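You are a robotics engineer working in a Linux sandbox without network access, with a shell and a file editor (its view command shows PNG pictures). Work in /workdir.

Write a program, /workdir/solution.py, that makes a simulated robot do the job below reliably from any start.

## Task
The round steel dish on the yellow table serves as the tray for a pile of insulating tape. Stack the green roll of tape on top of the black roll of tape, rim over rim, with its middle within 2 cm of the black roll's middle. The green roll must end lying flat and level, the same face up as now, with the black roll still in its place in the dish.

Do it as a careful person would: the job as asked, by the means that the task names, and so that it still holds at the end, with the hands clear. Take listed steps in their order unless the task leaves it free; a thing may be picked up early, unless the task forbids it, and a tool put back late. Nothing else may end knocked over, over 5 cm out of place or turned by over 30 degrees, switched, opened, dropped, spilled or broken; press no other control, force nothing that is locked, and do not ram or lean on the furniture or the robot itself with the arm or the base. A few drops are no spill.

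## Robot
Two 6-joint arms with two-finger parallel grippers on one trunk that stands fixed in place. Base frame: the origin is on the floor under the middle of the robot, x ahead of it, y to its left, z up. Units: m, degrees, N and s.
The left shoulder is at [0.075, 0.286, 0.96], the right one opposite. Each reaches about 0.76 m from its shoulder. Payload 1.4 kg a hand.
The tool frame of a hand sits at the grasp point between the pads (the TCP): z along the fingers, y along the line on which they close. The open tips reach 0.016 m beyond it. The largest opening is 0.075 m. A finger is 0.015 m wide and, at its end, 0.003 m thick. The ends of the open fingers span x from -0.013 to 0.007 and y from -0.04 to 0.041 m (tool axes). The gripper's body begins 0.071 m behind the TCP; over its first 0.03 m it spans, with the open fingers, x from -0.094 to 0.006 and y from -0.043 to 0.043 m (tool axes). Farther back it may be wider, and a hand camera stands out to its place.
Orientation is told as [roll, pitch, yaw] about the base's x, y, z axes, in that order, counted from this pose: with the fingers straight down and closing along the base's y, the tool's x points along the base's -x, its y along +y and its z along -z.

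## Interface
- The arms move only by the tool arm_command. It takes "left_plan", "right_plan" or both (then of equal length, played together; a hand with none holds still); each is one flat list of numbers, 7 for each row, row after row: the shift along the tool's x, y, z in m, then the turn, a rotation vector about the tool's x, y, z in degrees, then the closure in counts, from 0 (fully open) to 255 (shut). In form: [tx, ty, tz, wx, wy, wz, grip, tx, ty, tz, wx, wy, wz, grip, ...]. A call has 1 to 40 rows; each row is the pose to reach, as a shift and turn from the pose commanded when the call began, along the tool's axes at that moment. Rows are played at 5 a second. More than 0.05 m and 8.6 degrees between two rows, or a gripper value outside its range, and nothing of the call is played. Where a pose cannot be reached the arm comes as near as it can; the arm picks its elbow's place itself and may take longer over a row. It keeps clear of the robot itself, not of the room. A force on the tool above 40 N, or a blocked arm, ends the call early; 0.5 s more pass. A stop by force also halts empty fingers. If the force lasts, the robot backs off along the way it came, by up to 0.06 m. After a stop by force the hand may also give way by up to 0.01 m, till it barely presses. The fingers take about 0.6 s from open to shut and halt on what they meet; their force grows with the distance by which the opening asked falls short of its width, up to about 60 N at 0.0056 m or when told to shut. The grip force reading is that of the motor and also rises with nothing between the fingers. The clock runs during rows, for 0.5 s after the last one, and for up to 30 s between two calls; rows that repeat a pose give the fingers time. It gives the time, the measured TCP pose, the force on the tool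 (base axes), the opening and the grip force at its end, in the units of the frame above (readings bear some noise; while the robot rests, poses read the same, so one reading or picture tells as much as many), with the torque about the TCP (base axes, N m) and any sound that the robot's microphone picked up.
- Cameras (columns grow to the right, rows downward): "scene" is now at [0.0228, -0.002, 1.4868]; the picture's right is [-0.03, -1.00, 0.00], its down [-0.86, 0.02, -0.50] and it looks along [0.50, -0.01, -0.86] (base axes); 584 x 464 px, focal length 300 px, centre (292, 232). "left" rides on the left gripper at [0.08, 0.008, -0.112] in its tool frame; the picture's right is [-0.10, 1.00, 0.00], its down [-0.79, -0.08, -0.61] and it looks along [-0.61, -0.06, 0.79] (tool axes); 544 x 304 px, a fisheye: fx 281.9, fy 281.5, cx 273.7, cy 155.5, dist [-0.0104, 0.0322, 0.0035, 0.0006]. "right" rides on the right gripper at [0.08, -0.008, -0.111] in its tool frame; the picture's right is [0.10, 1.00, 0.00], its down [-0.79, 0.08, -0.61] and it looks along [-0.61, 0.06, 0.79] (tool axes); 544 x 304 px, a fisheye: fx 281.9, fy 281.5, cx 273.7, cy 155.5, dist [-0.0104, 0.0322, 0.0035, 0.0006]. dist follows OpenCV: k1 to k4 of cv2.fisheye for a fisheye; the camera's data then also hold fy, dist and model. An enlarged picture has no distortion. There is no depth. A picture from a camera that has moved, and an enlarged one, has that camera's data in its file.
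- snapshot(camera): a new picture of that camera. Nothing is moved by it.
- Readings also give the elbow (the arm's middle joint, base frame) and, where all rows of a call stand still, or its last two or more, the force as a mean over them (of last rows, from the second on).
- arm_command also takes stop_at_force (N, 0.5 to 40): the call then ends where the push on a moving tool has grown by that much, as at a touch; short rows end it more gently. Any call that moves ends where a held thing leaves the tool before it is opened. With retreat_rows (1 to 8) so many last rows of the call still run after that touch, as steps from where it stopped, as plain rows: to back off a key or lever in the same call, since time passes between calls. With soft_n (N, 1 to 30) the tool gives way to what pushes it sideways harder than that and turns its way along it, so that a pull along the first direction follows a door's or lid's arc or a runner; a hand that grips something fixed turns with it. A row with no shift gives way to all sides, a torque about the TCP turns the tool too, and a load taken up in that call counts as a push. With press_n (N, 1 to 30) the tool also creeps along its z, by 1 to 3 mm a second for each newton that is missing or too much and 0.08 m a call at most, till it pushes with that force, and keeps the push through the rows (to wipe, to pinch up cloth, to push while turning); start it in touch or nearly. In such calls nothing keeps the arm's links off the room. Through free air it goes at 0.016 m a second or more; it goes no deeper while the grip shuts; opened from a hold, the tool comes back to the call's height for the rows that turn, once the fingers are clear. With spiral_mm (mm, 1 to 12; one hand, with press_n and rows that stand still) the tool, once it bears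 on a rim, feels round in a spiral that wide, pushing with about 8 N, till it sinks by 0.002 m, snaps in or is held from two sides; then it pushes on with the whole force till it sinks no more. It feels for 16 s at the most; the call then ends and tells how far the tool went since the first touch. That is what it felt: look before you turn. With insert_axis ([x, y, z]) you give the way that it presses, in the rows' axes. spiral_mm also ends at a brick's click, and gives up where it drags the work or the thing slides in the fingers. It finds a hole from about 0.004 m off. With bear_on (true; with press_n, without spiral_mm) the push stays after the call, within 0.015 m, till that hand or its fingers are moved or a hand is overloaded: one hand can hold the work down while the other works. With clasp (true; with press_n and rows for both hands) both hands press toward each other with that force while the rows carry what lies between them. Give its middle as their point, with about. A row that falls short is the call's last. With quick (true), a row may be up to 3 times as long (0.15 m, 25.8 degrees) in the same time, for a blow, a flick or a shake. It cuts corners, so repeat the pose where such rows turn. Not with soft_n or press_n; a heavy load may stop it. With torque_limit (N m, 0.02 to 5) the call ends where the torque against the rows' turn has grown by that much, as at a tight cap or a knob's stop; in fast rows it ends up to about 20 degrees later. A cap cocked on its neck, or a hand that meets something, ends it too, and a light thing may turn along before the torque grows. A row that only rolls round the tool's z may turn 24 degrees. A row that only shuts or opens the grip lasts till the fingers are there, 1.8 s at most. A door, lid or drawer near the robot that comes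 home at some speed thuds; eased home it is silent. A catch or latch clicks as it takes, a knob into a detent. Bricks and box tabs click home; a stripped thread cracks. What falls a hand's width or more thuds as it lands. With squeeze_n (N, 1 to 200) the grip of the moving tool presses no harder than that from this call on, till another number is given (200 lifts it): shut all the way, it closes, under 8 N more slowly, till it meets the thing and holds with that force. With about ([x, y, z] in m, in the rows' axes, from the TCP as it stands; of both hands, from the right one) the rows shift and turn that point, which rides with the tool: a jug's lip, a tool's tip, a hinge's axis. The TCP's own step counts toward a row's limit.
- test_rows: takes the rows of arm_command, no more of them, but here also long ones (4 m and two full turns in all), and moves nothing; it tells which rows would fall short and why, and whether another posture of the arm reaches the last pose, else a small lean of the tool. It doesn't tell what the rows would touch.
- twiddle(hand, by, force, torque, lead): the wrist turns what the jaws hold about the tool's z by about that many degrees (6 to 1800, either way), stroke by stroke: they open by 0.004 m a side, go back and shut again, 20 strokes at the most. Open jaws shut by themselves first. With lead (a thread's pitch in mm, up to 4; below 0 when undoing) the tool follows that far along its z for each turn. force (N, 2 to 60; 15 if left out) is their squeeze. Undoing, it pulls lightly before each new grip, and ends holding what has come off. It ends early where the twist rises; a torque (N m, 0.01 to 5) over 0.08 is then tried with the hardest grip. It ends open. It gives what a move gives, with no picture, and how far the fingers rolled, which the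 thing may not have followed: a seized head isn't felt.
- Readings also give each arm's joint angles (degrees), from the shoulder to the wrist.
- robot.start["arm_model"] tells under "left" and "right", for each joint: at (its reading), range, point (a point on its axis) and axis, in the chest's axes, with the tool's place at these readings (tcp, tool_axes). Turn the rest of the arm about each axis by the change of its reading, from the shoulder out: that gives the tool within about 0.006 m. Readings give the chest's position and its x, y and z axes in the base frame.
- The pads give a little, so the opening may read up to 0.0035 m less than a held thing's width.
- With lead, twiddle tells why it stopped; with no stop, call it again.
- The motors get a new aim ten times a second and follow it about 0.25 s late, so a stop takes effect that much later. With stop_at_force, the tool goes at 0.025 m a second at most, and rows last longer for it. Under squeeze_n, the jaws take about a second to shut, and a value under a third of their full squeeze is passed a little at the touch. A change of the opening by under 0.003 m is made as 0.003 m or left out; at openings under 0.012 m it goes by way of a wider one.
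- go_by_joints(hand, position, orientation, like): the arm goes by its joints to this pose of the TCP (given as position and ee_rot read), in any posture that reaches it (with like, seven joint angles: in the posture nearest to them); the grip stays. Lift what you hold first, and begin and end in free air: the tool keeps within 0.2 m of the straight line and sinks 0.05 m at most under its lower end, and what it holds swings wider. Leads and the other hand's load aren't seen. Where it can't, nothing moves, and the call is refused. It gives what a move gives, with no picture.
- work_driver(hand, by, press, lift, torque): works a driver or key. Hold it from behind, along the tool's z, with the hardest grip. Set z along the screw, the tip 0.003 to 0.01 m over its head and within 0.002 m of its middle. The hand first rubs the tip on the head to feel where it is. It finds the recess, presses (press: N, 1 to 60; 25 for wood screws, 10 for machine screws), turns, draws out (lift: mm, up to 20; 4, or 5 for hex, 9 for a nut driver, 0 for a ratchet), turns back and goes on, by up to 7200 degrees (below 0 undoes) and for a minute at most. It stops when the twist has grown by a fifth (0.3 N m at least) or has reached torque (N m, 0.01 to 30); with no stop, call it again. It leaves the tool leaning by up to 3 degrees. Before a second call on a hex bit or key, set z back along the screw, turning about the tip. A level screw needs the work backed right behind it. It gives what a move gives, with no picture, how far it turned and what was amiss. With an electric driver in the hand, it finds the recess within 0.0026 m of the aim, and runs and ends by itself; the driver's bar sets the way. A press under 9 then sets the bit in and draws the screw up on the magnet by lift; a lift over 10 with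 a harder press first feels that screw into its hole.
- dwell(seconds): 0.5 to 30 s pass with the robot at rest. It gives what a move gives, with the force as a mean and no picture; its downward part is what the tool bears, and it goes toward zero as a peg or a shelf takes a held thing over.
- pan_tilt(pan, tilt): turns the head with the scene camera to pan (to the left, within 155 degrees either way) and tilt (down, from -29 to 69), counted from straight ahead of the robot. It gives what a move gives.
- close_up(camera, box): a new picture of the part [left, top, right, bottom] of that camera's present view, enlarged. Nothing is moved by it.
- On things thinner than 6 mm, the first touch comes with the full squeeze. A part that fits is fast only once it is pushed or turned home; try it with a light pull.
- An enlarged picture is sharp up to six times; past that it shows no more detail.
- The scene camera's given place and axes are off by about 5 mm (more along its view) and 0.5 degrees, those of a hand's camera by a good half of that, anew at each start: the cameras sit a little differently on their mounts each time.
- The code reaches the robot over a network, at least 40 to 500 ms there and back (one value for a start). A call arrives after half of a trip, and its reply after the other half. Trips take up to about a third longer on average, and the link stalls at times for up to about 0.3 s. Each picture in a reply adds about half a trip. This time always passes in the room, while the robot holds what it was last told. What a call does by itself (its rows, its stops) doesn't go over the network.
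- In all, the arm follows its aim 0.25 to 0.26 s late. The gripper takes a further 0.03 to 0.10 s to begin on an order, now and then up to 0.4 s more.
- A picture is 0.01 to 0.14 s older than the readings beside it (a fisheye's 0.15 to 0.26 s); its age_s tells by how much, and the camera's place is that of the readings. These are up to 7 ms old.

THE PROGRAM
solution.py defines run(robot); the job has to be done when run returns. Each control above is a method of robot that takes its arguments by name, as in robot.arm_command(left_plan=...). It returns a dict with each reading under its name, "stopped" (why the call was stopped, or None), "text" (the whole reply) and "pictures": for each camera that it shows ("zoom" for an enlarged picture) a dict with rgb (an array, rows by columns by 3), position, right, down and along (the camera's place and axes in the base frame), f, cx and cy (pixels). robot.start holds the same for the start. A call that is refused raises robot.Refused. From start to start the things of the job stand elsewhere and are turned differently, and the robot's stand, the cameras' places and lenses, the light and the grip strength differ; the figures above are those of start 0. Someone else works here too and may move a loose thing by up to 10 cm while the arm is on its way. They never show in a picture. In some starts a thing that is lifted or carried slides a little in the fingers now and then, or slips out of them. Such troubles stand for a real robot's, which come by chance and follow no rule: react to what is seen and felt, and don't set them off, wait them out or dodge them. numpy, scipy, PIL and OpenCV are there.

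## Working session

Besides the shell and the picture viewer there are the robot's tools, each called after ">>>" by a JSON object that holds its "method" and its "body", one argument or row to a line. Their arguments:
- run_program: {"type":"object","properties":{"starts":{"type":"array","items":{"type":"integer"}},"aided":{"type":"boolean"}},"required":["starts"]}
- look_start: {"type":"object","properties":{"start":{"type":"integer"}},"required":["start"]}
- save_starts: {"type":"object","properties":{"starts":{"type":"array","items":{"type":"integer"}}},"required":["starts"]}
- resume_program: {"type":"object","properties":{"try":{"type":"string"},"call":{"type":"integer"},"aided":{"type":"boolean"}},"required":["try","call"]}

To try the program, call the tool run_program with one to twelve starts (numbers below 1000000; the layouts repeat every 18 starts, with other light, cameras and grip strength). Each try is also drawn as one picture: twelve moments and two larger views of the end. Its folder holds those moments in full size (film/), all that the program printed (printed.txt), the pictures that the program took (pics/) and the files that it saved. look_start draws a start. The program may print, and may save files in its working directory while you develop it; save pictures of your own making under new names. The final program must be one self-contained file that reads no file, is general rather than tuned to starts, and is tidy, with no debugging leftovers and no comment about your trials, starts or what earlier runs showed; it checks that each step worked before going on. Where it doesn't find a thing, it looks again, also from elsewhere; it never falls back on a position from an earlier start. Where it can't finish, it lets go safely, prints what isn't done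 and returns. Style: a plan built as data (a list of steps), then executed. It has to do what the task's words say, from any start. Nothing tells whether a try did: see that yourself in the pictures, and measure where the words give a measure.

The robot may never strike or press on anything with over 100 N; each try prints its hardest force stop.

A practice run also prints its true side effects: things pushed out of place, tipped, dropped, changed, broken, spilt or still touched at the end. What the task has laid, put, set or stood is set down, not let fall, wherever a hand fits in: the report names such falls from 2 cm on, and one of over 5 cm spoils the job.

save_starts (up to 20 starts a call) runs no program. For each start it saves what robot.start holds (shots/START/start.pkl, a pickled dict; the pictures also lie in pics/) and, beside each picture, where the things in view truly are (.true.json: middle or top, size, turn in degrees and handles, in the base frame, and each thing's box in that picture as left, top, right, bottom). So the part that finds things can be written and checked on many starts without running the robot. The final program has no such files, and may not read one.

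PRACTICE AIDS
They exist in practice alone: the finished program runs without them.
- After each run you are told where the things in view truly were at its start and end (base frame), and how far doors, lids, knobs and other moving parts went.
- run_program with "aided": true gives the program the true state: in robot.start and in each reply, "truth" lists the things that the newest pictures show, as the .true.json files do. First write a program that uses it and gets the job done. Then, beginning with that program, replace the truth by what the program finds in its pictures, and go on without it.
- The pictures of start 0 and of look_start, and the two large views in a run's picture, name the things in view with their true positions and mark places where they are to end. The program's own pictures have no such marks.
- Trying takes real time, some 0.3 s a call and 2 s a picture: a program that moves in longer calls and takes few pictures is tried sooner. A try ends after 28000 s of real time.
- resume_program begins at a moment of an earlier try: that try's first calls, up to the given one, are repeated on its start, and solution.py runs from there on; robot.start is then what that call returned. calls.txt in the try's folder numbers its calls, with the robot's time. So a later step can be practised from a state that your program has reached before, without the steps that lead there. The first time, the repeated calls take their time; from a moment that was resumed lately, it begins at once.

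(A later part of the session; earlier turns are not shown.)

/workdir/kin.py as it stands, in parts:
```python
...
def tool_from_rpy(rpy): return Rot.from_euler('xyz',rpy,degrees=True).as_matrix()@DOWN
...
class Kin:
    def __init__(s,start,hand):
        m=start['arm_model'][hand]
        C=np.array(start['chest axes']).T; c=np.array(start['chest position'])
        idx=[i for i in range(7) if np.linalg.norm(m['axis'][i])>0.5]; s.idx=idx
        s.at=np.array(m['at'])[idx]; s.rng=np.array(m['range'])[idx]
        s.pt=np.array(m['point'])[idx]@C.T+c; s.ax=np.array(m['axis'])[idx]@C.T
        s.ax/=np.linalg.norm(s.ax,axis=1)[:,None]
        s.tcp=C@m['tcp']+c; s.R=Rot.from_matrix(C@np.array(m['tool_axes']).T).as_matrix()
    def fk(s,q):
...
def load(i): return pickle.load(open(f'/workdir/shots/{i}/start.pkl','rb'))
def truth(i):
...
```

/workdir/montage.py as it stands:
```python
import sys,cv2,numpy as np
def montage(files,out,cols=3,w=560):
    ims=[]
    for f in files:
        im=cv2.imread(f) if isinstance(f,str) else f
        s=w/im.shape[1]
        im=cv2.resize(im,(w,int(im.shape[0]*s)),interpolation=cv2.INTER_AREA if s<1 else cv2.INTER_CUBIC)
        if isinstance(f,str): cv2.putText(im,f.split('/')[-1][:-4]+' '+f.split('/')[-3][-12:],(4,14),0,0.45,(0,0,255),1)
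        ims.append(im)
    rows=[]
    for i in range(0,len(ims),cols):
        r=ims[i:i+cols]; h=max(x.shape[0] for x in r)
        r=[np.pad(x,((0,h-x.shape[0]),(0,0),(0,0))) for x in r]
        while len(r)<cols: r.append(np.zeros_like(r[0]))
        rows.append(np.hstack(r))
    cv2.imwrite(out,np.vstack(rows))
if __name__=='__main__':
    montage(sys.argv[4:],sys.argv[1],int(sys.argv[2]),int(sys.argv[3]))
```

View /workdir/pics/m2.png

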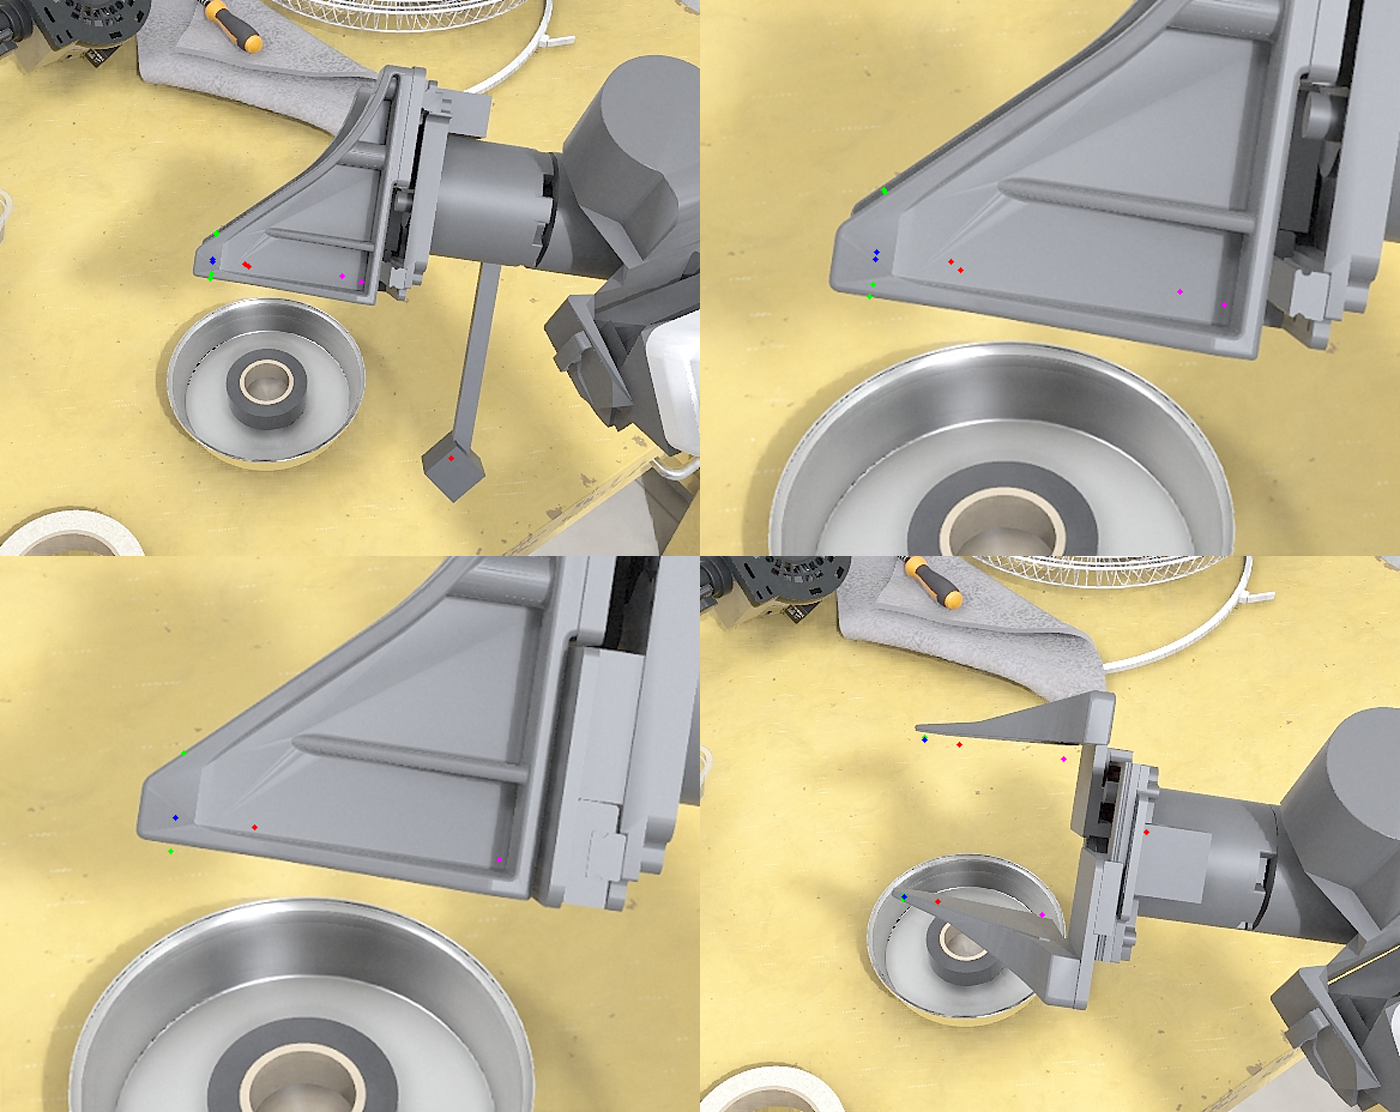

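```bash
cd /workdir; cat > vis.py <<'E'
import cv2
import numpy as np
from scipy.optimize import least_squares
from scipy.spatial.transform import Rotation

UP = np.array([0.0, 0.0, 1.0])
ROLL_RADIUS, ROLL_HEIGHT = 0.031, 0.019
CORE_OUTER, CORE_INNER = 0.019, 0.016


def unit(v):
    return v / np.linalg.norm(v, axis=-1, keepdims=True)


class View:
    def __init__(self, picture):
        self.rgb = picture["rgb"].astype(np.float32)
        self.origin = np.array(picture["position"], float)
        self.axes = Rotation.from_matrix([picture[k] for k in ("right", "down", "along")]).as_matrix()
        self.f = picture["f"]
        self.centre = np.array([picture["cx"], picture["cy"]])
        self.dist = picture.get("dist")
        self.size = np.array(self.rgb.shape[1::-1])

    def project(self, points):
        v = (np.asarray(points) - self.origin) @ self.axes.T
        if self.dist is None:
            return self.centre + self.f * v[..., :2] / np.maximum(v[..., 2:], 1e-3)
        side = np.linalg.norm(v[..., :2], axis=-1, keepdims=True) + 1e-9
        angle = np.arctan2(side, v[..., 2:])
        angle = angle * np.polyval([*self.dist[::-1], 1], angle ** 2)
        return self.centre + self.f * angle * v[..., :2] / side

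    def rays(self, pixels):
        v = (np.asarray(pixels, float).reshape(-1, 2) - self.centre) / self.f
        if self.dist is not None:
            v = cv2.fisheye.undistortPoints(v[None], np.eye(3), np.array(self.dist))[0]
        return unit(np.c_[v, np.ones(len(v))] @ self.axes)

    def sample(self, image, pixels):
        pixels = (pixels - OFFSET).astype(np.float32)
        flat = pixels.reshape(-1, pixels.shape[-2], 2)
        out = cv2.remap(image, flat, None, cv2.INTER_LINEAR, borderMode=cv2.BORDER_REPLICATE)
        return out.reshape(pixels.shape[:-1] + image.shape[2:])

    def inside(self, pixels):
        return np.all((pixels > 2) & (pixels < self.size - 3), axis=-1)

OFFSET = 0.5
ANGLES = np.linspace(0, 2 * np.pi, 72, endpoint=False)


def spokes(normal, angles=ANGLES):
    a = unit(np.cross([0.0, 1.0, 0.0], normal))
    return np.outer(np.cos(angles), a) + np.outer(np.sin(angles), np.cross(normal, a))


def circle_poses(rays, radius):
    """The two poses (centre from the camera, normal) of a circle seen along these rays, and the misfit."""
    mean = unit(rays.mean(0))
    basis = np.linalg.svd(mean[None])[2][[1, 2, 0]]
    basis[2] = mean
    local = rays @ basis.T
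    xy = local[:, :2] / local[:, 2:]
    scale = np.abs(xy).max()
    x, y = (xy / scale).T
    terms = np.c_[x * x, x * y, y * y, x, y]
    k = np.linalg.lstsq(terms, np.ones(len(x)), rcond=None)[0]
    misfit = np.std(terms @ k) / 2
    k = k / scale ** np.array([2, 2, 2, 1, 1])
    cone = np.array([[k[0], k[1] / 2, k[3] / 2], [k[1] / 2, k[2], k[4] / 2], [k[3] / 2, k[4] / 2, -1]])
    (l3, l2, l1), vectors = np.linalg.eigh(cone)
    if l2 <= 0:
        return [], misfit
    e3, _, e1 = vectors.T @ basis
    g, h = np.sqrt((l1 - l2) / (l1 - l3)), np.sqrt((l2 - l3) / (l1 - l3))
    poses = []
    for s in (1, -1):
        normal = s * g * e1 + h * e3
        centre = radius / np.sqrt(-l1 * l3) * (s * g * l3 * e1 + h * l1 * e3)
        centre *= np.sign(centre @ mean)
        poses.append((centre, -normal * np.sign(normal @ centre)))
    return poses, misfit


def ring_guesses(view, up=UP):
    red = cv2.GaussianBlur(view.rgb[..., 0], (0, 0), 0.7)
    guesses = []
    for level in (25, 35, 47, 60, 75, 92, 110, 130, 155, 180):
        contours, tree = cv2.findContours((red > level).astype(np.uint8), cv2.RETR_CCOMP, cv2.CHAIN_APPROX_NONE)
        for contour, link in zip(contours, tree[0] if contours else []):
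            if link[3] >= 0 or not 30 < len(contour) < 1500:
                continue
            hull = cv2.convexHull(contour)[:, 0]
            if len(hull) < 12:
                continue
            poses, misfit = circle_poses(view.rays(hull + OFFSET), CORE_OUTER)
            if not poses or misfit > 0.04:
                continue
            centre, normal = max(poses, key=lambda pose: pose[1] @ up)
            if normal @ up > 0.6 and 0.08 < np.linalg.norm(centre) < 1.6:
                guesses.append((misfit, view.origin + centre, normal))
    return sorted(guesses, key=lambda g: g[0])


def fit_roll(view, top, normal, green, radii=None, free=False, reach=(3, 2, 1.2, 1.0)):
    red = cv2.GaussianBlur(view.rgb[..., 0], (0, 0), 0.8)
    greenness = cv2.GaussianBlur(view.rgb[..., 1] - view.rgb[..., 0], (0, 0), 1.0)
    x = np.zeros(7)
    def pose(x):
        return top + x[:3] * 1e-3, Rotation.from_rotvec([x[3], x[4], 0], degrees=True).apply(normal)
    def outline(x, near, angles=ANGLES):
        t, n = pose(x)
        s = spokes(n, angles)
        pts = [t + (CORE_OUTER + x[5] * 1e-3 * free) * s, t + (CORE_INNER + x[6] * 1e-3 * free) * s]
        if green:
            pts.append(t + ROLL_RADIUS * s - ROLL_HEIGHT * np.outer(near, n))
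        return view.project(np.array(pts))
    for mm in reach:
        t, n = pose(x)
        near = spokes(n) @ (view.origin - t) > ROLL_RADIUS
        px = outline(x, near)
        tangent = unit(outline(x, near, ANGLES + 0.01) - px)
        out = tangent[..., ::-1] * [1, -1]
        out *= np.sign(np.sum(out[0] * (px[0] - px[0].mean(0))))
        width = max(2.5, mm * 1e-3 * view.f / np.linalg.norm(t - view.origin))
        steps = np.linspace(-width, width, 41)
        shift, good = [], []
        for k, (image, sign) in enumerate([(red, -1), (red, 1), (greenness, -1)][:len(px)]):
            line = px[k][:, None] + steps[:, None] * out[k][:, None]
            slope = sign * (view.sample(image, line + out[k][:, None]) - view.sample(image, line - out[k][:, None]))
            peak = slope.max(1)
            weight = np.clip(slope - 0.7 * peak[:, None], 0, None) * (np.abs(steps - steps[slope.argmax(1)][:, None]) < 2)
            shift.append(weight @ steps / (weight.sum(1) + 1e-9))
            good.append((peak > max(3, 0.3 * np.percentile(peak, 75))) & view.inside(px[k]))
        target = px + np.array(shift)[..., None] * out
        good = np.array(good)
        def residuals(x):
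            return np.r_[np.sum((outline(x, near) - target) * out, -1)[good], x[3:5] / 10, x[5:] / 10]
        x = least_squares(residuals, x, loss="cauchy", f_scale=0.7).x
    err = np.abs(np.sum((outline(x, near) - target) * out, -1))
    return (*pose(x), (good & (err < 1.2)).mean(1), x[5:], outline(x, near))
E
cat > t1.py <<'E'
import pickle,sys,time
from vis import *
np.set_printoptions(precision=2,suppress=True,linewidth=200)
L=pickle.load(open('runs/003_start13/log.pkl','rb'))
for i,l in enumerate(L):
    if 'zoom' not in l['cam']: continue
    v=View(l['pic']); T=sorted([np.array(o['centre'])+[0,0,0.0098] for o in l['truth'] if o['name']=='insulating tape'],key=lambda c:c[2])
    t0=time.time(); G=ring_guesses(v); done=[]
    for m,t,n in G:
        if any(np.linalg.norm(np.cross(unit(t-v.origin),d-v.origin))<0.01 for d in done): continue
        done.append(t)
        col=np.median(v.sample(v.rgb,v.project(t+0.025*spokes(n))),0); green=col[1]>1.3*col[0]
        t,n,q,r,_=fit_roll(v,t,n,green,free=green and len(sys.argv)>1)
        if q[0]<0.3: continue
        tt=T[0] if green else T[-1]
        print(i,l['tag'],l['cam'],green,col,'err',(t-tt)*1e3,'derr',round(1e3*(np.linalg.norm(t-v.origin)-np.linalg.norm(tt-v.origin)),1),'n',np.degrees(n[:2]),q,r)
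E
python3 t1.py 1
```

```text
1 park scenezoom True [ 54.71 103.86  60.73] err [ -9.63 -13.12  -0.66] derr -5.0 n [0.41 0.08] [1.   1.   0.96] [1.48 1.32]
1 park scenezoom False [83.22 80.18 73.49] err [-230.15  -96.48  346.24] derr -425.3 n [  4.27 -44.2 ] [0.31 0.15] [0. 0.]
1 park scenezoom False [113.13 108.33  74.05] err [-182.75  -87.61  315.39] derr -372.3 n [ 29.26 -25.6 ] [0.43 0.46] [0. 0.]
2 park scenezoom False [46.4  45.16 48.31] err [-42.07 -20.74  51.69] derr -68.8 n [0.3  0.19] [1. 1.] [0. 0.]
2 park scenezoom False [91.03 85.44 69.54] err [-221.49  -93.14  324.82] derr -402.4 n [-12.08 -41.68] [0.36 0.06] [0. 0.]
2 park scenezoom False [109.5  105.42  76.43] err [-193.34  -89.15  330.22] derr -390.5 n [ 30.28 -24.65] [0.44 0.51] [0. 0.]
3 park scenezoom False [45.81 44.64 47.51] err [-42.7  -21.01  52.62] derr -69.9 n [-0.28  0.14] [1. 1.] [0. 0.]
3 park scenezoom True [ 55.48 101.63  58.55] err [  3.07 -14.4  -16.29] derr 15.2 n [-0.3  -0.04] [1.   1.   0.96] [2.79 0.39]
3 park scenezoom False [112.76  95.77  64.95] err [-354.82 -126.93  627.08] derr -720.2 n [19.86  2.15] [0.39 0.5 ] [0. 0.]
3 park scenezoom False [152.77 122.09  62.37] err [-372.11  -63.58  463.56] derr -586.1 n [0.81 0.42] [1.   0.03] [0. 0.]
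3 park scenezoom False [125.77 116.57 110.  ] err [-353.3  -187.76  441.15] derr -567.1 n [23.9  28.85] [0.53 0.  ] [0. 0.]
3 park scenezoom False [162.59 131.94  67.54] err [-374.89  -82.31  531.87] derr -652.2 n [17.09  2.99] [0.38 0.03] [0. 0.]
3 park scenezoom False [143.71 114.62  58.42] err [ 78.55 228.72 196.17] derr -23.8 n [12.21 11.49] [0.74 0.  ] [0. 0.]
5 G0.16 rightzoom True [43.64 73.11 44.11] err [-4.4   3.25  1.07] derr -2.7 n [ 1.61 -3.34] [1.   1.   0.92] [1.36 1.31]
6 G0.16 rightzoom True [39.61 67.16 40.05] err [-3.84  3.54  0.76] derr -2.0 n [ 1.6  -3.34] [1.   1.   0.67] [1.4  1.32]
6 G0.16 rightzoom False [117.12 107.74  66.31] err [ -24.93 -253.97   93.59] derr -243.7 n [10.82 10.43] [0.36 0.19] [0. 0.]
8 G0.1 rightzoom True [45.08 69.03 43.73] err [-21.46  17.53  -2.35] derr -16.4 n [ 1.56 -3.36] [0.58 0.6  0.53] [1.38 1.34]
8 G0.1 rightzoom False [112.19  91.82  64.73] err [  12.88 -236.45   52.96] derr -208.2 n [8.62 4.94] [0.33 0.14] [0. 0.]
9 G0.1 rightzoom True [56.55 95.3  56.52] err [-6.02 -0.6  -3.95] derr -4.4 n [ 1.58 -3.38] [0.79 0.88 0.65] [1.39 1.28]
9 G0.1 rightzoom False [59.4  50.57 42.69] err [ 119.02 -191.92   43.74] derr -93.3 n [ 8.4  -1.17] [0.58 0.47] [0. 0.]
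9 G0.1 rightzoom False [50.96 43.43 37.02] err [  26.9  -235.91   63.31] derr -196.8 n [ 3.61 -3.33] [0.74 0.  ] [0. 0.]
9 G0.1 rightzoom False [106.7   97.96  93.41] err [596.53 152.81  11.33] derr 493.8 n [ 13.24 -42.23] [0.71 0.19] [0. 0.]
9 G0.1 rightzoom False [91.25 84.55 83.81] err [171.26 -97.67  35.52] derr 1.6 n [-1.16 -6.28] [0.56 0.25] [0. 0.]
11 G0.1 rightzoom False [109.63  96.34  67.31] err [  42.54 -231.1    46.95] derr -179.2 n [7.64 7.04] [0.33 0.22] [0. 0.]
12 G0.1 rightzoom True [ 62.09 101.35  61.66] err [-5.57 -1.25 -4.19] derr -4.0 n [ 1.6 -3.4] [0.76 0.82 0.64] [1.38 1.29]
12 G0.1 rightzoom False [94.46 78.76 58.69] err [  29.78 -234.69   51.55] derr -193.0 n [5.34 1.08] [0.53 0.33] [0. 0.]
14 G0.06 rightzoom False [121.46 105.56  73.65] err [ 106.59 -200.36   19.7 ] derr -116.8 n [6.87 1.53] [0.65 0.07] [0. 0.]
15 G0.06 rightzoom False [63.91 82.74 56.31] err [ 173.45 -247.79  -16.16] derr -56.7 n [ 1.02 -3.62] [0.51 0.51] [0. 0.]
15 G0.06 rightzoom False [71.42 61.58 53.18] err [  96.51 -209.95   29.31] derr -131.2 n [ 5.59 -1.03] [0.56 0.47] [0. 0.]
17 G0.06 rightzoom False [118.46 104.97  70.38] err [ 103.1  -204.92   20.35] derr -121.1 n [6.8  2.05] [0.64 0.11] [0. 0.]
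18 G0.06 rightzoom True [65.28 86.82 59.19] err [-5.32 -2.39 -3.8 ] derr -4.3 n [ 1.6  -3.45] [0.49 0.49 0.49] [1.42 1.36]
18 G0.06 rightzoom False [129.91 115.34  77.84] err [  91.31 -207.84   22.16] derr -133.2 n [7.12 1.84] [0.71 0.15] [0. 0.]
20 G scenezoom False [45.39 44.48 47.37] err [-42.86 -21.1   52.87] derr -70.2 n [0.33 0.2 ] [1. 1.] [0. 0.]
20 G scenezoom False [41.31 39.6  39.04] err [ 109.12 -210.31   58.8 ] derr 10.4 n [ 0.79 44.95] [0.4  0.15] [0. 0.]
20 G scenezoom False [88.01 83.45 64.73] err [-234.33  -95.34  348.11] derr -429.0 n [ -3.95 -40.97] [0.44 0.04] [0. 0.]
20 G scenezoom False [178.28 144.65  70.63] err [ 739.32 -289.43 -351.04] derr 752.0 n [18.46 21.  ] [0.31 0.03] [0. 0.]
22 B0.16 rightzoom False [42.12 40.31 40.84] err [-17.65 -10.14  16.08] derr -25.0 n [ 2.65 -3.  ] [1. 1.] [0. 0.]
22 B0.16 rightzoom False [96.36 91.05 63.64] err [-65.95 -98.12  94.42] derr -148.7 n [ 18.97 -13.96] [0.35 0.36] [0. 0.]
22 B0.16 rightzoom False [135.65 115.6   71.88] err [   5.66  156.17 -140.75] derr 191.5 n [45.69  4.63] [0.42 0.71] [0. 0.]
22 B0.16 rightzoom False [161.79 133.66  72.91] err [-66.24 -28.14  76.99] derr -94.1 n [ 3.26 22.54] [0.5  0.22] [0. 0.]
22 B0.16 rightzoom False [68.77 55.81 38.48] err [95.44 11.98 74.06] derr 39.2 n [  0.99 -17.86] [0.43 0.32] [0. 0.]
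22 B0.16 rightzoom False [52.81 46.86 39.42] err [144.68  47.74  79.82] derr 96.5 n [-6.28  0.44] [0.51 0.06] [0. 0.]
24 B0.1 rightzoom False [43.82 41.76 42.47] err [-14.26  -9.5   12.99] derr -20.9 n [ 2.59 -3.05] [1. 1.] [0. 0.]
24 B0.1 rightzoom False [85.88 76.52 61.87] err [184.04  85.39  32.28] derr 170.5 n [-3.5  -6.92] [0.54 0.14] [0. 0.]
24 B0.1 rightzoom False [127.23 114.33  78.04] err [  55.01  560.06 -304.59] derr 614.3 n [44.97  9.88] [0.62 0.43] [0. 0.]
26 B0.1 rightzoom False [41.28 38.89 39.85] err [-14.26  -9.04  13.05] derr -20.6 n [ 2.6  -3.06] [1. 1.] [0. 0.]
26 B0.1 rightzoom False [45.77 43.59 42.27] err [-80.8  -68.93  62.33] derr -121.4 n [-8.2   3.64] [0.39 0.06] [0. 0.]
26 B0.1 rightzoom False [91.74 85.79 74.46] err [ 12.72 -42.1   35.08] derr -33.4 n [ 19.23 -10.47] [0.4 0.1] [0. 0.]
26 B0.1 rightzoom False [132.91 106.51  73.44] err [-49.93  25.28 -29.69] derr 11.7 n [42.92 10.12] [0.35 0.64] [0. 0.]
26 B0.1 rightzoom False [53.95 51.08 49.23] err [  3.23 -42.45  15.22] derr -30.6 n [ 26.37 -14.73] [0.38 0.42] [0. 0.]
28 B0.06 rightzoom False [44.45 42.37 42.92] err [-12.48  -8.93  10.78] derr -18.2 n [ 2.57 -3.07] [1. 1.] [0. 0.]
28 B0.06 rightzoom False [85.32 80.64 76.  ] err [ 61.78 -19.11   9.86] derr 28.4 n [23.08 -8.12] [0.47 0.19] [0. 0.]
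28 B0.06 rightzoom False [116.42 111.33  92.05] err [-41.94  14.63  35.65] derr -24.8 n [-3.56 14.52] [0.57 0.04] [0. 0.]
30 B scenezoom True [ 56.55 101.56  59.53] err [ 362.69  -67.71 -419.58] derr 558.6 n [-36.9  -11.56] [0.38 0.33 0.44] [ 0.72 -1.42]
30 B scenezoom False [152.26 121.46  66.17] err [-353.7  -111.49  536.77] derr -652.4 n [-23.35 -20.78] [0.4 0.1] [0. 0.]
30 B scenezoom False [120.67  96.04  48.56] err [  15.07 -138.42  -70.02] derr 54.9 n [-15.1  -32.34] [0.53 0.  ] [0. 0.]
32 side scenezoom False [39.82 38.9  41.08] err [-42.22 -20.91  51.92] derr -69.1 n [0.46 0.03] [1. 1.] [0. 0.]
32 side scenezoom False [128.48 111.2   60.95] err [-335.52 -101.92  491.81] derr -603.8 n [ 17.27 -14.66] [0.33 0.14] [0. 0.]
32 side scenezoom False [74.25 67.06 61.82] err [-246.54 -100.02  369.01] derr -453.6 n [  5.29 -45.12] [0.32 0.19] [0. 0.]
32 side scenezoom False [151.53 122.22  64.78] err [-222.62 -136.9   502.29] derr -540.3 n [29.79 31.51] [0.31 0.31] [0. 0.]
32 side scenezoom False [45.38 43.97 46.28] err [-228.59 -241.44  241.29] derr -327.3 n [ 10.07 -42.2 ] [0.36 0.1 ] [0. 0.]
32 side scenezoom False [50.74 50.02 53.51] err [  -6.79 -117.05   67.57] derr -71.2 n [-20.88  47.76] [0.57 0.14] [0. 0.]
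34 side scenezoom False [39.72 39.   40.68] err [-42.42 -20.96  52.22] derr -69.4 n [0.41 0.07] [1. 1.] [0. 0.]
34 side scenezoom False [73.51 68.36 67.89] err [-157.8   -81.3   282.57] derr -330.6 n [ 29.04 -22.7 ] [0.43 0.49] [0. 0.]
36 closed rightzoom False [30.53 37.96 39.15] err [ 333.82 1346.53 -169.12] derr 1311.2 n [-38.05 -10.13] [0.74 0.19] [0. 0.]
36 closed rightzoom False [148.34 120.71  63.45] err [-134.75  -56.28  160.96] derr -161.3 n [17.37  8.29] [0.33 0.12] [0. 0.]
```

```bash
cd /workdir; cat > t2.py <<'E'
from kin import *
from vis import *
from montage import montage
np.set_printoptions(precision=1,suppress=True,linewidth=200)
ims=[]
for h in ('left','right'):
  for i in range(18):
    s=load(i); v=View(s['pictures'][h]); p=np.array(s[h+'_position']); R=tool_from_rpy(s[h+'_ee_rot'])
    row=[]
    for sg in (-1,1):
        u=v.project(p+R@[0.006,sg*0.0385,0.016])
        c=np.round(u).astype(int); im=s['pictures'][h]['rgb'][c[1]-12:c[1]+13,c[0]-12:c[0]+13,::-1]
        im=cv2.resize(im,None,fx=4,fy=4,interpolation=cv2.INTER_CUBIC)
        cv2.circle(im,tuple(int(x) for x in (u-c+12)*4),2,(0,0,255),-1); row.append(im)
    ims.append(np.hstack(row))
    if i<2: print(h,1e3*R.T@(v.origin-p), 100*R.T@v.axes[2], v.f/np.linalg.norm(p+R@[0.006,sg*0.0385,0.016]-v.origin)/1e3)
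montage(ims,'pics/m.png',6,200)
E
python3 t2.py
```

```text
left [  79.3    6.2 -112.8] [-60.9  -6.   79.1] 1.859018668963481
left [  80.8    6.8 -112.4] [-60.9  -5.9  79.1] 1.8547989229490514
right [  80.8   -8.6 -110.9] [-61.    5.9  79. ] 1.8230807096556494
right [  81.1   -7.7 -110.9] [-60.9   5.9  79.1] 1.8241804755545583
```

View /workdir/pics/m.png

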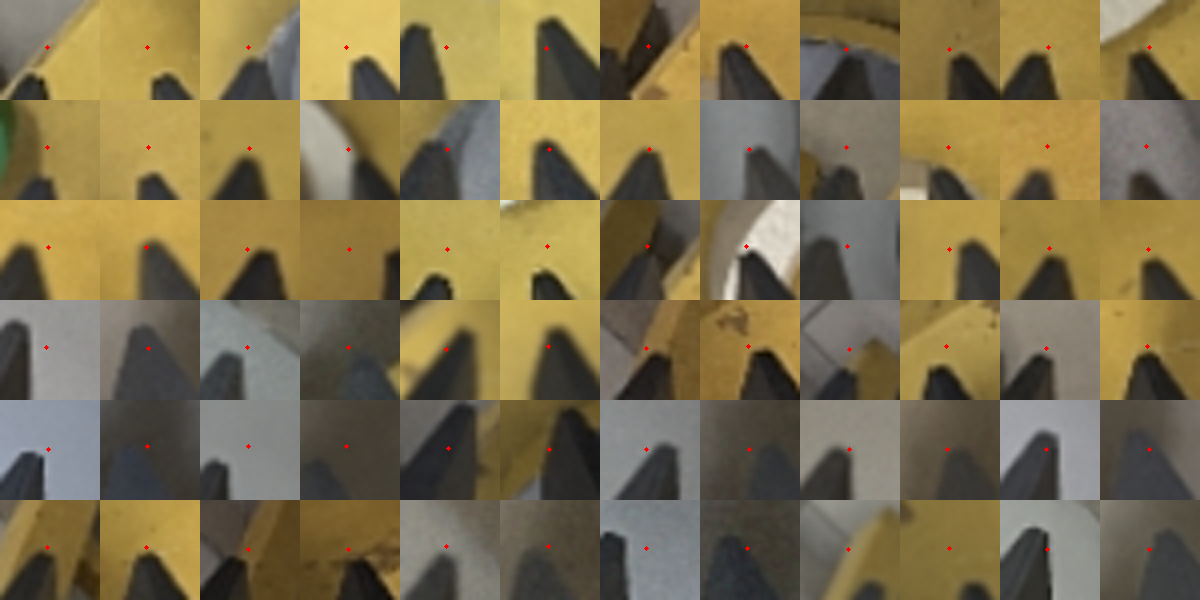

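```bash
cd /workdir; cat > t3.py <<'E'
from kin import *
from vis import *
import vis
from montage import montage
from scipy import ndimage
np.set_printoptions(precision=2,suppress=True,linewidth=200)
def find_tip(red, guess):
    u,v=np.round(guess).astype(int)
    patch=cv2.resize(red[v-18:v+26,u-22:u+22],None,fx=4,fy=4,interpolation=cv2.INTER_CUBIC)
    patch=cv2.GaussianBlur(patch,(0,0),2)
    dark,light=np.percentile(patch[-24:],25),np.percentile(patch[:24],10)
    if light<dark+35: return None
    labels,_=ndimage.label(patch<(dark+light)/2)
    rows,cols=np.nonzero(labels==np.bincount(labels[-1])[1:].argmax()+1)
    end=rows<rows.min()+12
    if rows.min()<8 or np.ptp(cols[end])>48: return None
    return np.array([u-22+(cols[end].mean()+0.5)/4,v-18+rows.min()/4])
out=[]
for h in ('left','right'):
  for i in range(18):
    s=load(i); v=View(s['pictures'][h]); p=np.array(s[h+'_position']); R=tool_from_rpy(s[h+'_ee_rot'])
    nom=np.array([[0.006,sg*0.0385,0.016] for sg in (-1,1)])
    t=[find_tip(v.rgb[...,0],v.project(p+R@n)) for n in nom]
    if any(x is None for x in t): print(h,i,'none'); continue
    f=least_squares(lambda d:(v.project(p+(nom+d*1e-3)@R.T)-t).ravel(),np.zeros(3))
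    out.append(np.r_[f.x,np.abs(f.fun).max(),1e3*R.T@(v.origin-p)]); print(h,i,out[-1])
out=np.array(out); print(out[:,:3].mean(0),out[:,:3].std(0))
ims=[]
for i in (0,3,5,10,14,15,16,17):
    s=load(i); v=View(s['pictures']['scene'])
    X,Y=np.meshgrid(np.arange(1.0,0.1,-0.004),np.arange(0.55,-0.55,-0.004),indexing='ij')
    top=v.sample(v.rgb,v.project(np.stack([X,Y,0*X+0.76],-1)))
    r,g,b=np.moveaxis(top,-1,0)
    m=(r-b>0.3*r)&(g>0.65*r)&(g<1.05*r)&(r>50)
    ims+= [top[...,::-1].astype(np.uint8),np.repeat(m[...,None],3,-1).astype(np.uint8)*255]
montage(ims,'pics/m.png',4,340)
E
python3 t3.py
```

```text
left 0 [   1.57    0.28   -9.66    0.32   79.32    6.24 -112.76]
left 1 [  -6.47    6.39   15.08    6.08   80.83    6.79 -112.43]
left 2 none
left 3 [  -0.52   -0.43    6.98    4.63   80.74    9.11 -112.39]
left 4 none
left 5 [   0.29   -1.42   -1.92    0.15   79.14    8.34 -112.42]
left 6 none
left 7 [   1.56    0.96   -5.19    0.82   80.49    6.71 -112.3 ]
left 8 [   2.41   -0.69   -1.64    0.02   80.38    6.46 -112.62]
left 9 none
left 10 [  -1.58   -1.58   -1.92    0.09   80.3     6.91 -112.68]
left 11 [  -2.11   -1.14   -3.16    0.57   79.23    6.23 -112.86]
left 12 [   4.86   -0.68   -6.99    0.02   79.9     9.22 -112.42]
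left 13 [   3.78    4.78   -7.3     0.27   79.94    9.12 -112.4 ]
left 14 [  -1.45   -1.02   -3.91    0.28   79.5     7.11 -112.51]
left 15 none
left 16 none
left 17 [  -0.68    0.71   -1.44    0.55   80.3     6.82 -112.42]
right 0 none
right 1 none
right 2 none
right 3 [   0.24    1.91   -1.54    0.35   79.19   -7.07 -110.8 ]
right 4 [  -2.19   -0.54   -1.54    0.28   79.07   -7.93 -110.85]
right 5 none
right 6 none
right 7 none
right 8 none
right 9 none
right 10 none
right 11 none
right 12 none
right 13 [   2.54   -0.56   -6.47    0.01   79.41   -7.52 -111.09]
right 14 none
right 15 none
right 16 [  -7.95    8.24    9.45    4.27   80.71   -7.43 -111.25]
right 17 none
[-0.36  0.95 -1.32] [3.29 2.86 6.34]
```

View /workdir/pics/m.png

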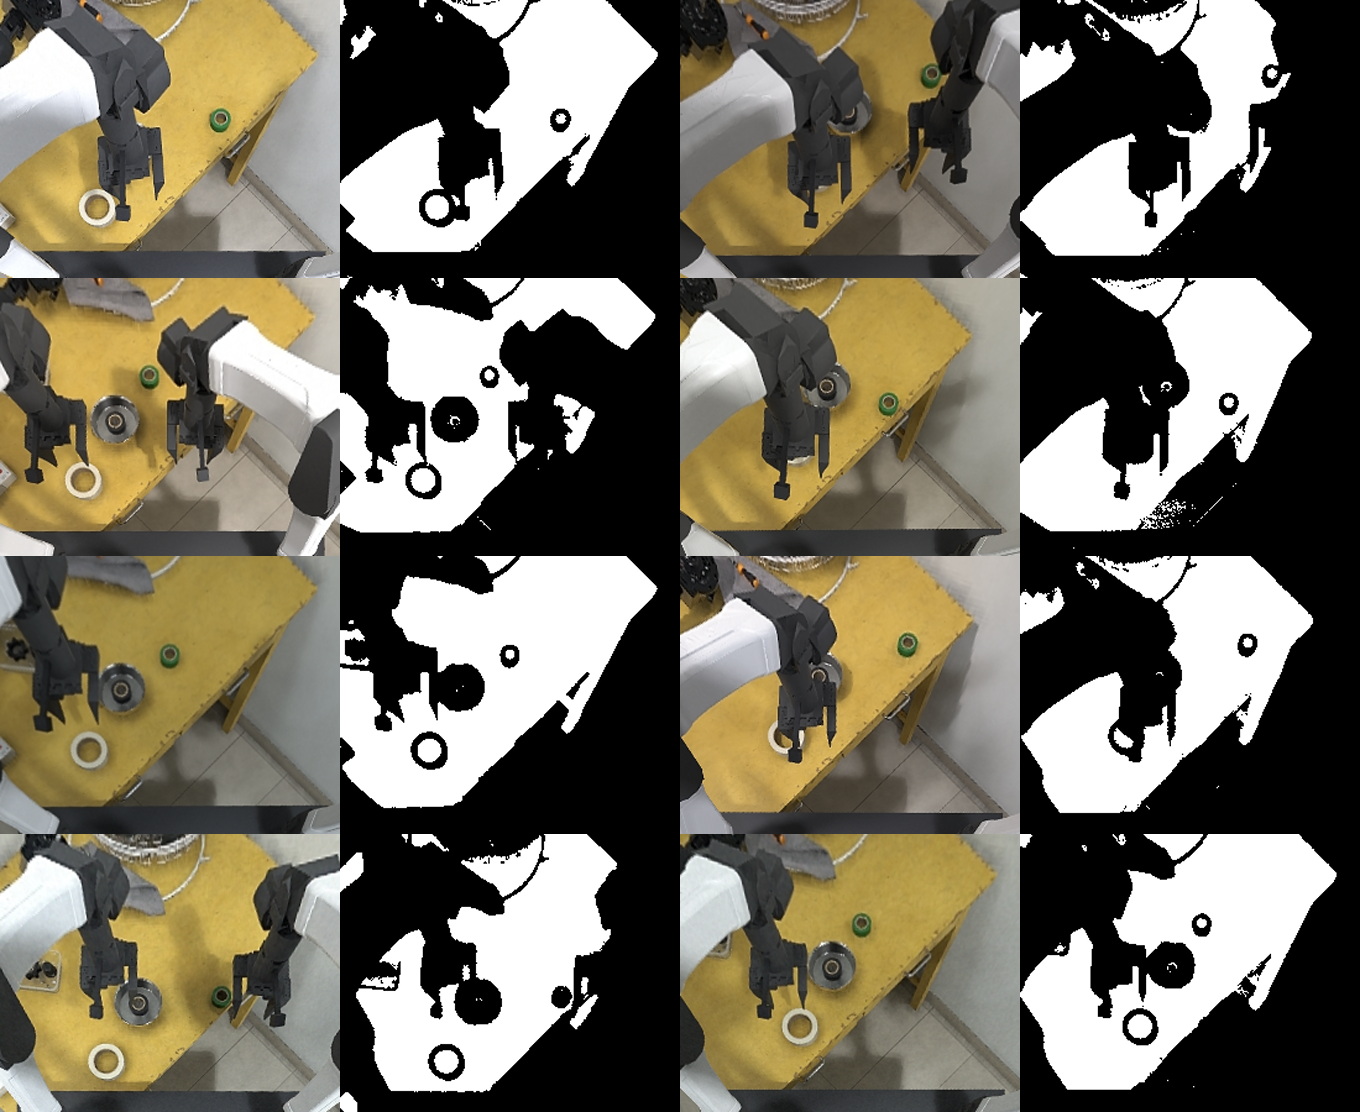

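```bash
cd /workdir; cat > core.py <<'E'
"""Stack the green roll of tape on the black roll that lies in the steel dish.

The head camera finds both rolls and the free table. One hand takes the green roll across its
outside, leaning as far as the reach asks, and its own camera guides the last centimetres of both
the pick and the set-down. A roll that lies too far out is first pulled nearer with a fingertip.
"""
from collections import namedtuple
from itertools import product

import cv2
import numpy as np
from scipy import ndimage
from scipy.optimize import least_squares
from scipy.spatial.transform import Rotation

# The things (m).
ROLL_RADIUS, ROLL_HEIGHT = 0.0311, 0.019
CORE_OUTER, CORE_INNER = 0.0204, 0.0173
DISH_RADIUS, DISH_HEIGHT, DISH_FLOOR = 0.075, 0.042, 0.014
CLUTTER_HEIGHT = 0.045

# The gripper (m, tool axes).
TIP = np.array([0.006, 0.0, 0.016])
PAD = np.array([0.0, 0.0, 0.009])
TIP_SPREAD = 0.0395
FINGER_SECTIONS = [(0.016, -0.005, 0.003), (-0.005, -0.025, 0.008), (-0.03, -0.047, 0.019),
                   (-0.06, -0.094, 0.031)]  # z, far x, thickness
OPENING, LENS_HOUSING = 0.075, 0.011
OPEN, SHUT = 0, 255

# The way of working.
SQUEEZE = 30
TIP_CLEARANCE = 0.005
CARRY_HEIGHT = 0.06
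BEST_LEAN, MOST_LEAN = 34, 48
ROUNDS = 8

UP = np.array([0.0, 0.0, 1.0])
FINGERS_DOWN = np.diag([-1.0, 1.0, -1.0])
ANGLES = np.linspace(0, 2 * np.pi, 72, endpoint=False)

Pose = namedtuple("Pose", "position axes")
Roll = namedtuple("Roll", "top normal")
Stance = namedtuple("Stance", "heading lean spin", defaults=[0])
Step = namedtuple("Step", "name action arguments", defaults=[()])


class Setback(Exception):
    """A step did not work out: the job goes on from a fresh look at the table."""


# ---------------------------------------------------------------- geometry

def unit(v):
    return v / (np.linalg.norm(v, axis=-1, keepdims=True) + 1e-12)


def turn(axis, degrees):
    return cv2.Rodrigues(np.asarray(axis, float) * np.radians(degrees))[0]


def rotation_vector(matrix):
    return Rotation.from_matrix(matrix).as_rotvec(degrees=True)


def angle_between(a, b):
    return np.degrees(np.arccos(np.clip(a @ b, -1, 1)))


def swing(a, b):
    """The smallest rotation that takes direction a to direction b."""
    return turn(unit(np.cross(a, b)), angle_between(a, b))


def level(v):
    return v * [1, 1, 0]


def direction(heading):
    return turn(UP, heading)[:, 0]


def spokes(normal, angles=ANGLES):
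    a = unit(np.cross([0.0, 1.0, 0.0], normal))
    return np.outer(np.cos(angles), a) + np.outer(np.sin(angles), np.cross(normal, a))


def stance_axes(stance):
    """Tool axes with the fingers leaning from the vertical toward the heading."""
    return turn(UP, stance.heading) @ turn([0, -1, 0], stance.lean) @ FINGERS_DOWN @ turn(UP, stance.spin)


def shifted(pose, by):
    return Pose(pose.position + by, pose.axes)


def backed(pose, distance):
    return shifted(pose, -distance * pose.axes[:, 2])


def in_base(pose, roll):
    return Roll(pose.position + pose.axes @ roll.top, pose.axes @ roll.normal)


def in_tool(pose, roll):
    return Roll((roll.top - pose.position) @ pose.axes, roll.normal @ pose.axes)


def grasp_pose(roll, stance):
    """The pads on both sides of the roll's axis, the tips just above its lower face."""
    axes = swing(UP, roll.normal) @ stance_axes(stance)
    depth = ROLL_HEIGHT - TIP_CLEARANCE + roll.normal @ axes @ (TIP - PAD)
    return Pose(roll.top - depth * roll.normal - axes @ PAD, axes)


def rest_pose(held, seat, stance):
    """The pose that sets the held roll (tool frame) on the point seat, its far side raised by stance.lean."""
    axes = swing(held.normal @ FINGERS_DOWN, UP) @ FINGERS_DOWN
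    axes = turn(UP, stance.heading) @ turn([0, -1, 0], stance.lean) @ axes
    lift = ROLL_RADIUS * np.sin(np.radians(abs(stance.lean)))
    return Pose(seat + lift * UP - axes @ (held.top - ROLL_HEIGHT * held.normal), axes)


def hook_pose(roll, stance):
    """The shut fingertips dipped into the near side of the roll's hole."""
    axes = stance_axes(stance)
    point = roll.top - 0.004 * direction(stance.heading) - 0.005 * UP
    return Pose(point - axes @ [-0.001, 0, TIP[2]], axes)


# ---------------------------------------------------------------- pictures

class View:
    """A picture without distortion, with the place of its camera."""

    def __init__(self, picture, camera=None):
        self.rgb = picture["rgb"].astype(np.float32)
        self.origin, self.axes = camera or camera_pose(picture)
        self.f = picture["f"]
        self.centre = np.array([picture["cx"], picture["cy"]]) - 0.5
        self.size = np.array(self.rgb.shape[1::-1])

    def project(self, points):
        v = (points - self.origin) @ self.axes
        return self.centre + self.f * v[..., :2] / np.maximum(v[..., 2:], 1e-3)

    def rays(self, pixels):
        v = (pixels - self.centre) / self.f
        return unit(np.c_[v, np.ones(len(v))] @ self.axes.T)

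    def shows(self, pixels):
        return np.all((pixels > 2) & (pixels < self.size - 3), axis=-1)

    def colour(self, points):
        return np.median(sample(self.rgb, self.project(points)[None])[0], axis=0)


def camera_pose(picture):
    axes = np.array([picture[k] for k in ("right", "down", "along")]).T
    return Pose(np.array(picture["position"], float), Rotation.from_matrix(axes).as_matrix())


def sample(image, pixels):
    return cv2.remap(image, pixels.astype(np.float32), None, cv2.INTER_LINEAR, borderMode=cv2.BORDER_REPLICATE)


def is_green(rgb):
    return rgb[..., 1] > 1.13 * np.maximum(rgb[..., 0], rgb[..., 2]) + 3


def is_yellow(rgb):
    red, green, blue = np.moveaxis(rgb, -1, 0)
    return (blue < 0.68 * red) & (green > 0.65 * red) & (green < 1.05 * red) & (red > 40)


def has_colour(view, roll, colour):
    face = view.colour(roll.top + (ROLL_RADIUS + CORE_OUTER) / 2 * spokes(roll.normal))
    if colour == "green":
        return is_green(face)
    core = view.colour(roll.top + (CORE_OUTER + CORE_INNER) / 2 * spokes(roll.normal))
    return not is_green(face) and not is_yellow(face) and face[0] < 0.75 * core[0] and core[0] > core[2]


def circle_poses(rays, radius):
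    """The two poses (centre from the camera, normal) of a circle seen along these rays, and the misfit."""
    mean = unit(rays.mean(axis=0))
    basis = swing(UP, mean)
    local = rays @ basis
    xy = local[:, :2] / local[:, 2:]
    scale = np.abs(xy).max()
    x, y = (xy / scale).T
    terms = np.c_[x * x, x * y, y * y, x, y]
    k = np.linalg.lstsq(terms, np.ones(len(x)), rcond=None)[0]
    misfit = np.std(terms @ k) / 2
    k = k / scale ** np.array([2, 2, 2, 1, 1])
    cone = np.array([[k[0], k[1] / 2, k[3] / 2], [k[1] / 2, k[2], k[4] / 2], [k[3] / 2, k[4] / 2, -1]])
    (low, middle, high), vectors = np.linalg.eigh(cone)
    if middle <= 0:
        return [], misfit
    axis, _, across = (basis @ vectors).T
    g, h = np.sqrt((high - middle) / (high - low)), np.sqrt((middle - low) / (high - low))
    poses = []
    for sign in (1, -1):
        normal = sign * g * across + h * axis
        centre = radius / np.sqrt(-high * low) * (sign * g * low * across + h * high * axis)
        centre *= np.sign(centre @ mean)
        poses.append((centre, -normal * np.sign(normal @ centre)))
    return poses, misfit


def guesses_from_cores(view, up):
    """Rough poses of rolls, best first, from pale ellipses that may be their card cores."""
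    red = cv2.GaussianBlur(view.rgb[..., 0], (0, 0), 0.7)
    guesses = []
    for threshold in np.geomspace(25, 190, 12):
        contours, tree = cv2.findContours((red > threshold).astype(np.uint8), cv2.RETR_CCOMP, cv2.CHAIN_APPROX_NONE)
        for index, contour in enumerate(contours):
            if tree[0, index, 3] >= 0 or not 30 < len(contour) < 1500:
                continue
            hull = cv2.convexHull(contour)[:, 0]
            poses, misfit = circle_poses(view.rays(hull), CORE_OUTER) if len(hull) >= 12 else ([], 1)
            if poses and misfit < 0.04:
                centre, normal = max(poses, key=lambda pose: pose[1] @ up)
                if normal @ up > 0.6:
                    guesses.append((misfit, Roll(view.origin + centre, normal)))
    return [roll for _, roll in sorted(guesses, key=lambda guess: guess[0])]


def moved(roll, x):
    """The roll shifted by x[:3] (mm) and tilted by x[3:] (degrees)."""
    tilt = np.radians(x[3:]) @ spokes(roll.normal, np.array([0, np.pi / 2]))
    return Roll(roll.top + x[:3] / 1000, unit(roll.normal + tilt))


def guesses_from_green(view, up):
    """Rough poses of the green roll from the outlines of the largest green patches."""
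    mask = ndimage.binary_opening(is_green(cv2.GaussianBlur(view.rgb, (0, 0), 1)), iterations=2)
    contours = cv2.findContours(mask.astype(np.uint8), cv2.RETR_EXTERNAL, cv2.CHAIN_APPROX_NONE)[0]
    sides = np.c_[np.cos(ANGLES), np.sin(ANGLES)].T
    guesses = []
    for contour in sorted(contours, key=cv2.contourArea, reverse=True)[:2]:
        if len(contour) < 60:
            continue
        rays = view.rays(contour[:, 0])
        ray = unit(rays.mean(axis=0))
        distance = ROLL_RADIUS / np.linalg.norm(rays - ray, axis=1).max()
        first = Roll(view.origin + distance * ray + ROLL_HEIGHT / 2 * up, up)
        extents = (contour[:, 0] @ sides).max(axis=0)

        def misfit(x):
            roll = moved(first, x)
            rim = roll.top + ROLL_RADIUS * spokes(roll.normal)
            pixels = view.project(np.r_[rim, rim - ROLL_HEIGHT * roll.normal])
            return np.r_[(pixels @ sides).max(axis=0) - extents, x[3:] / 5]

        guesses.append(moved(first, least_squares(misfit, np.zeros(5), loss="soft_l1", max_nfev=40).x))
    return guesses


def edge_shifts(image, pixels, normals, width):
    """How far along each normal the image falls most steeply, and where that fall is a clear edge."""
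    steps = np.linspace(-width, width, 41)
    line = pixels[:, None] + steps[:, None] * normals[:, None]
    fall = sample(image, line - normals[:, None]) - sample(image, line + normals[:, None])
    peak = fall.max(axis=1)
    near_peak = np.abs(steps - steps[fall.argmax(axis=1)][:, None]) < 2
    weight = np.clip(fall - 0.7 * peak[:, None], 0, None) * near_peak
    return weight @ steps / (weight.sum(axis=1) + 1e-9), peak > max(3, 0.25 * np.percentile(peak, 75))


def fit_roll(view, guess, colour):
    """Fit the core's two edges, and a green roll's outline, to the picture: the roll and the share that fits."""
    red = cv2.GaussianBlur(view.rgb[..., 0], (0, 0), 0.8)
    greenness = cv2.GaussianBlur(view.rgb[..., 1] - view.rgb[..., 0], (0, 0), 1.0)
    circles = [(CORE_OUTER, 0, red), (CORE_INNER, 0, -red)]
    if colour == "green":
        circles += [(ROLL_RADIUS, 0, greenness), (ROLL_RADIUS, ROLL_HEIGHT, greenness)]

    def outlines(x, angles=ANGLES):
        roll = moved(guess, x)
        out = spokes(roll.normal, angles)
        return view.project(np.array([roll.top + radius * out - depth * roll.normal for radius, depth, _ in circles]))

    x = np.zeros(5)
    for search in (0.003, 0.002, 0.001, 0.0007):
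        roll = moved(guess, x)
        sight = view.origin - roll.top
        height, distance = sight @ roll.normal, np.linalg.norm(sight)
        wall_seen = spokes(roll.normal) @ sight > ROLL_RADIUS
        core_seen = np.full(len(ANGLES), height > 0.1 * distance)
        seen = np.array([core_seen, core_seen, wall_seen != (height > 0), wall_seen])[:len(circles)]
        pixels = outlines(x)
        normals = unit(outlines(x, ANGLES + 0.01) - pixels)[..., ::-1] * [1, -1]
        normals *= np.sign(np.sum(normals * (pixels - pixels.mean(axis=1, keepdims=True)), axis=(1, 2)))[:, None, None]
        if colour == "green" and height <= 0:
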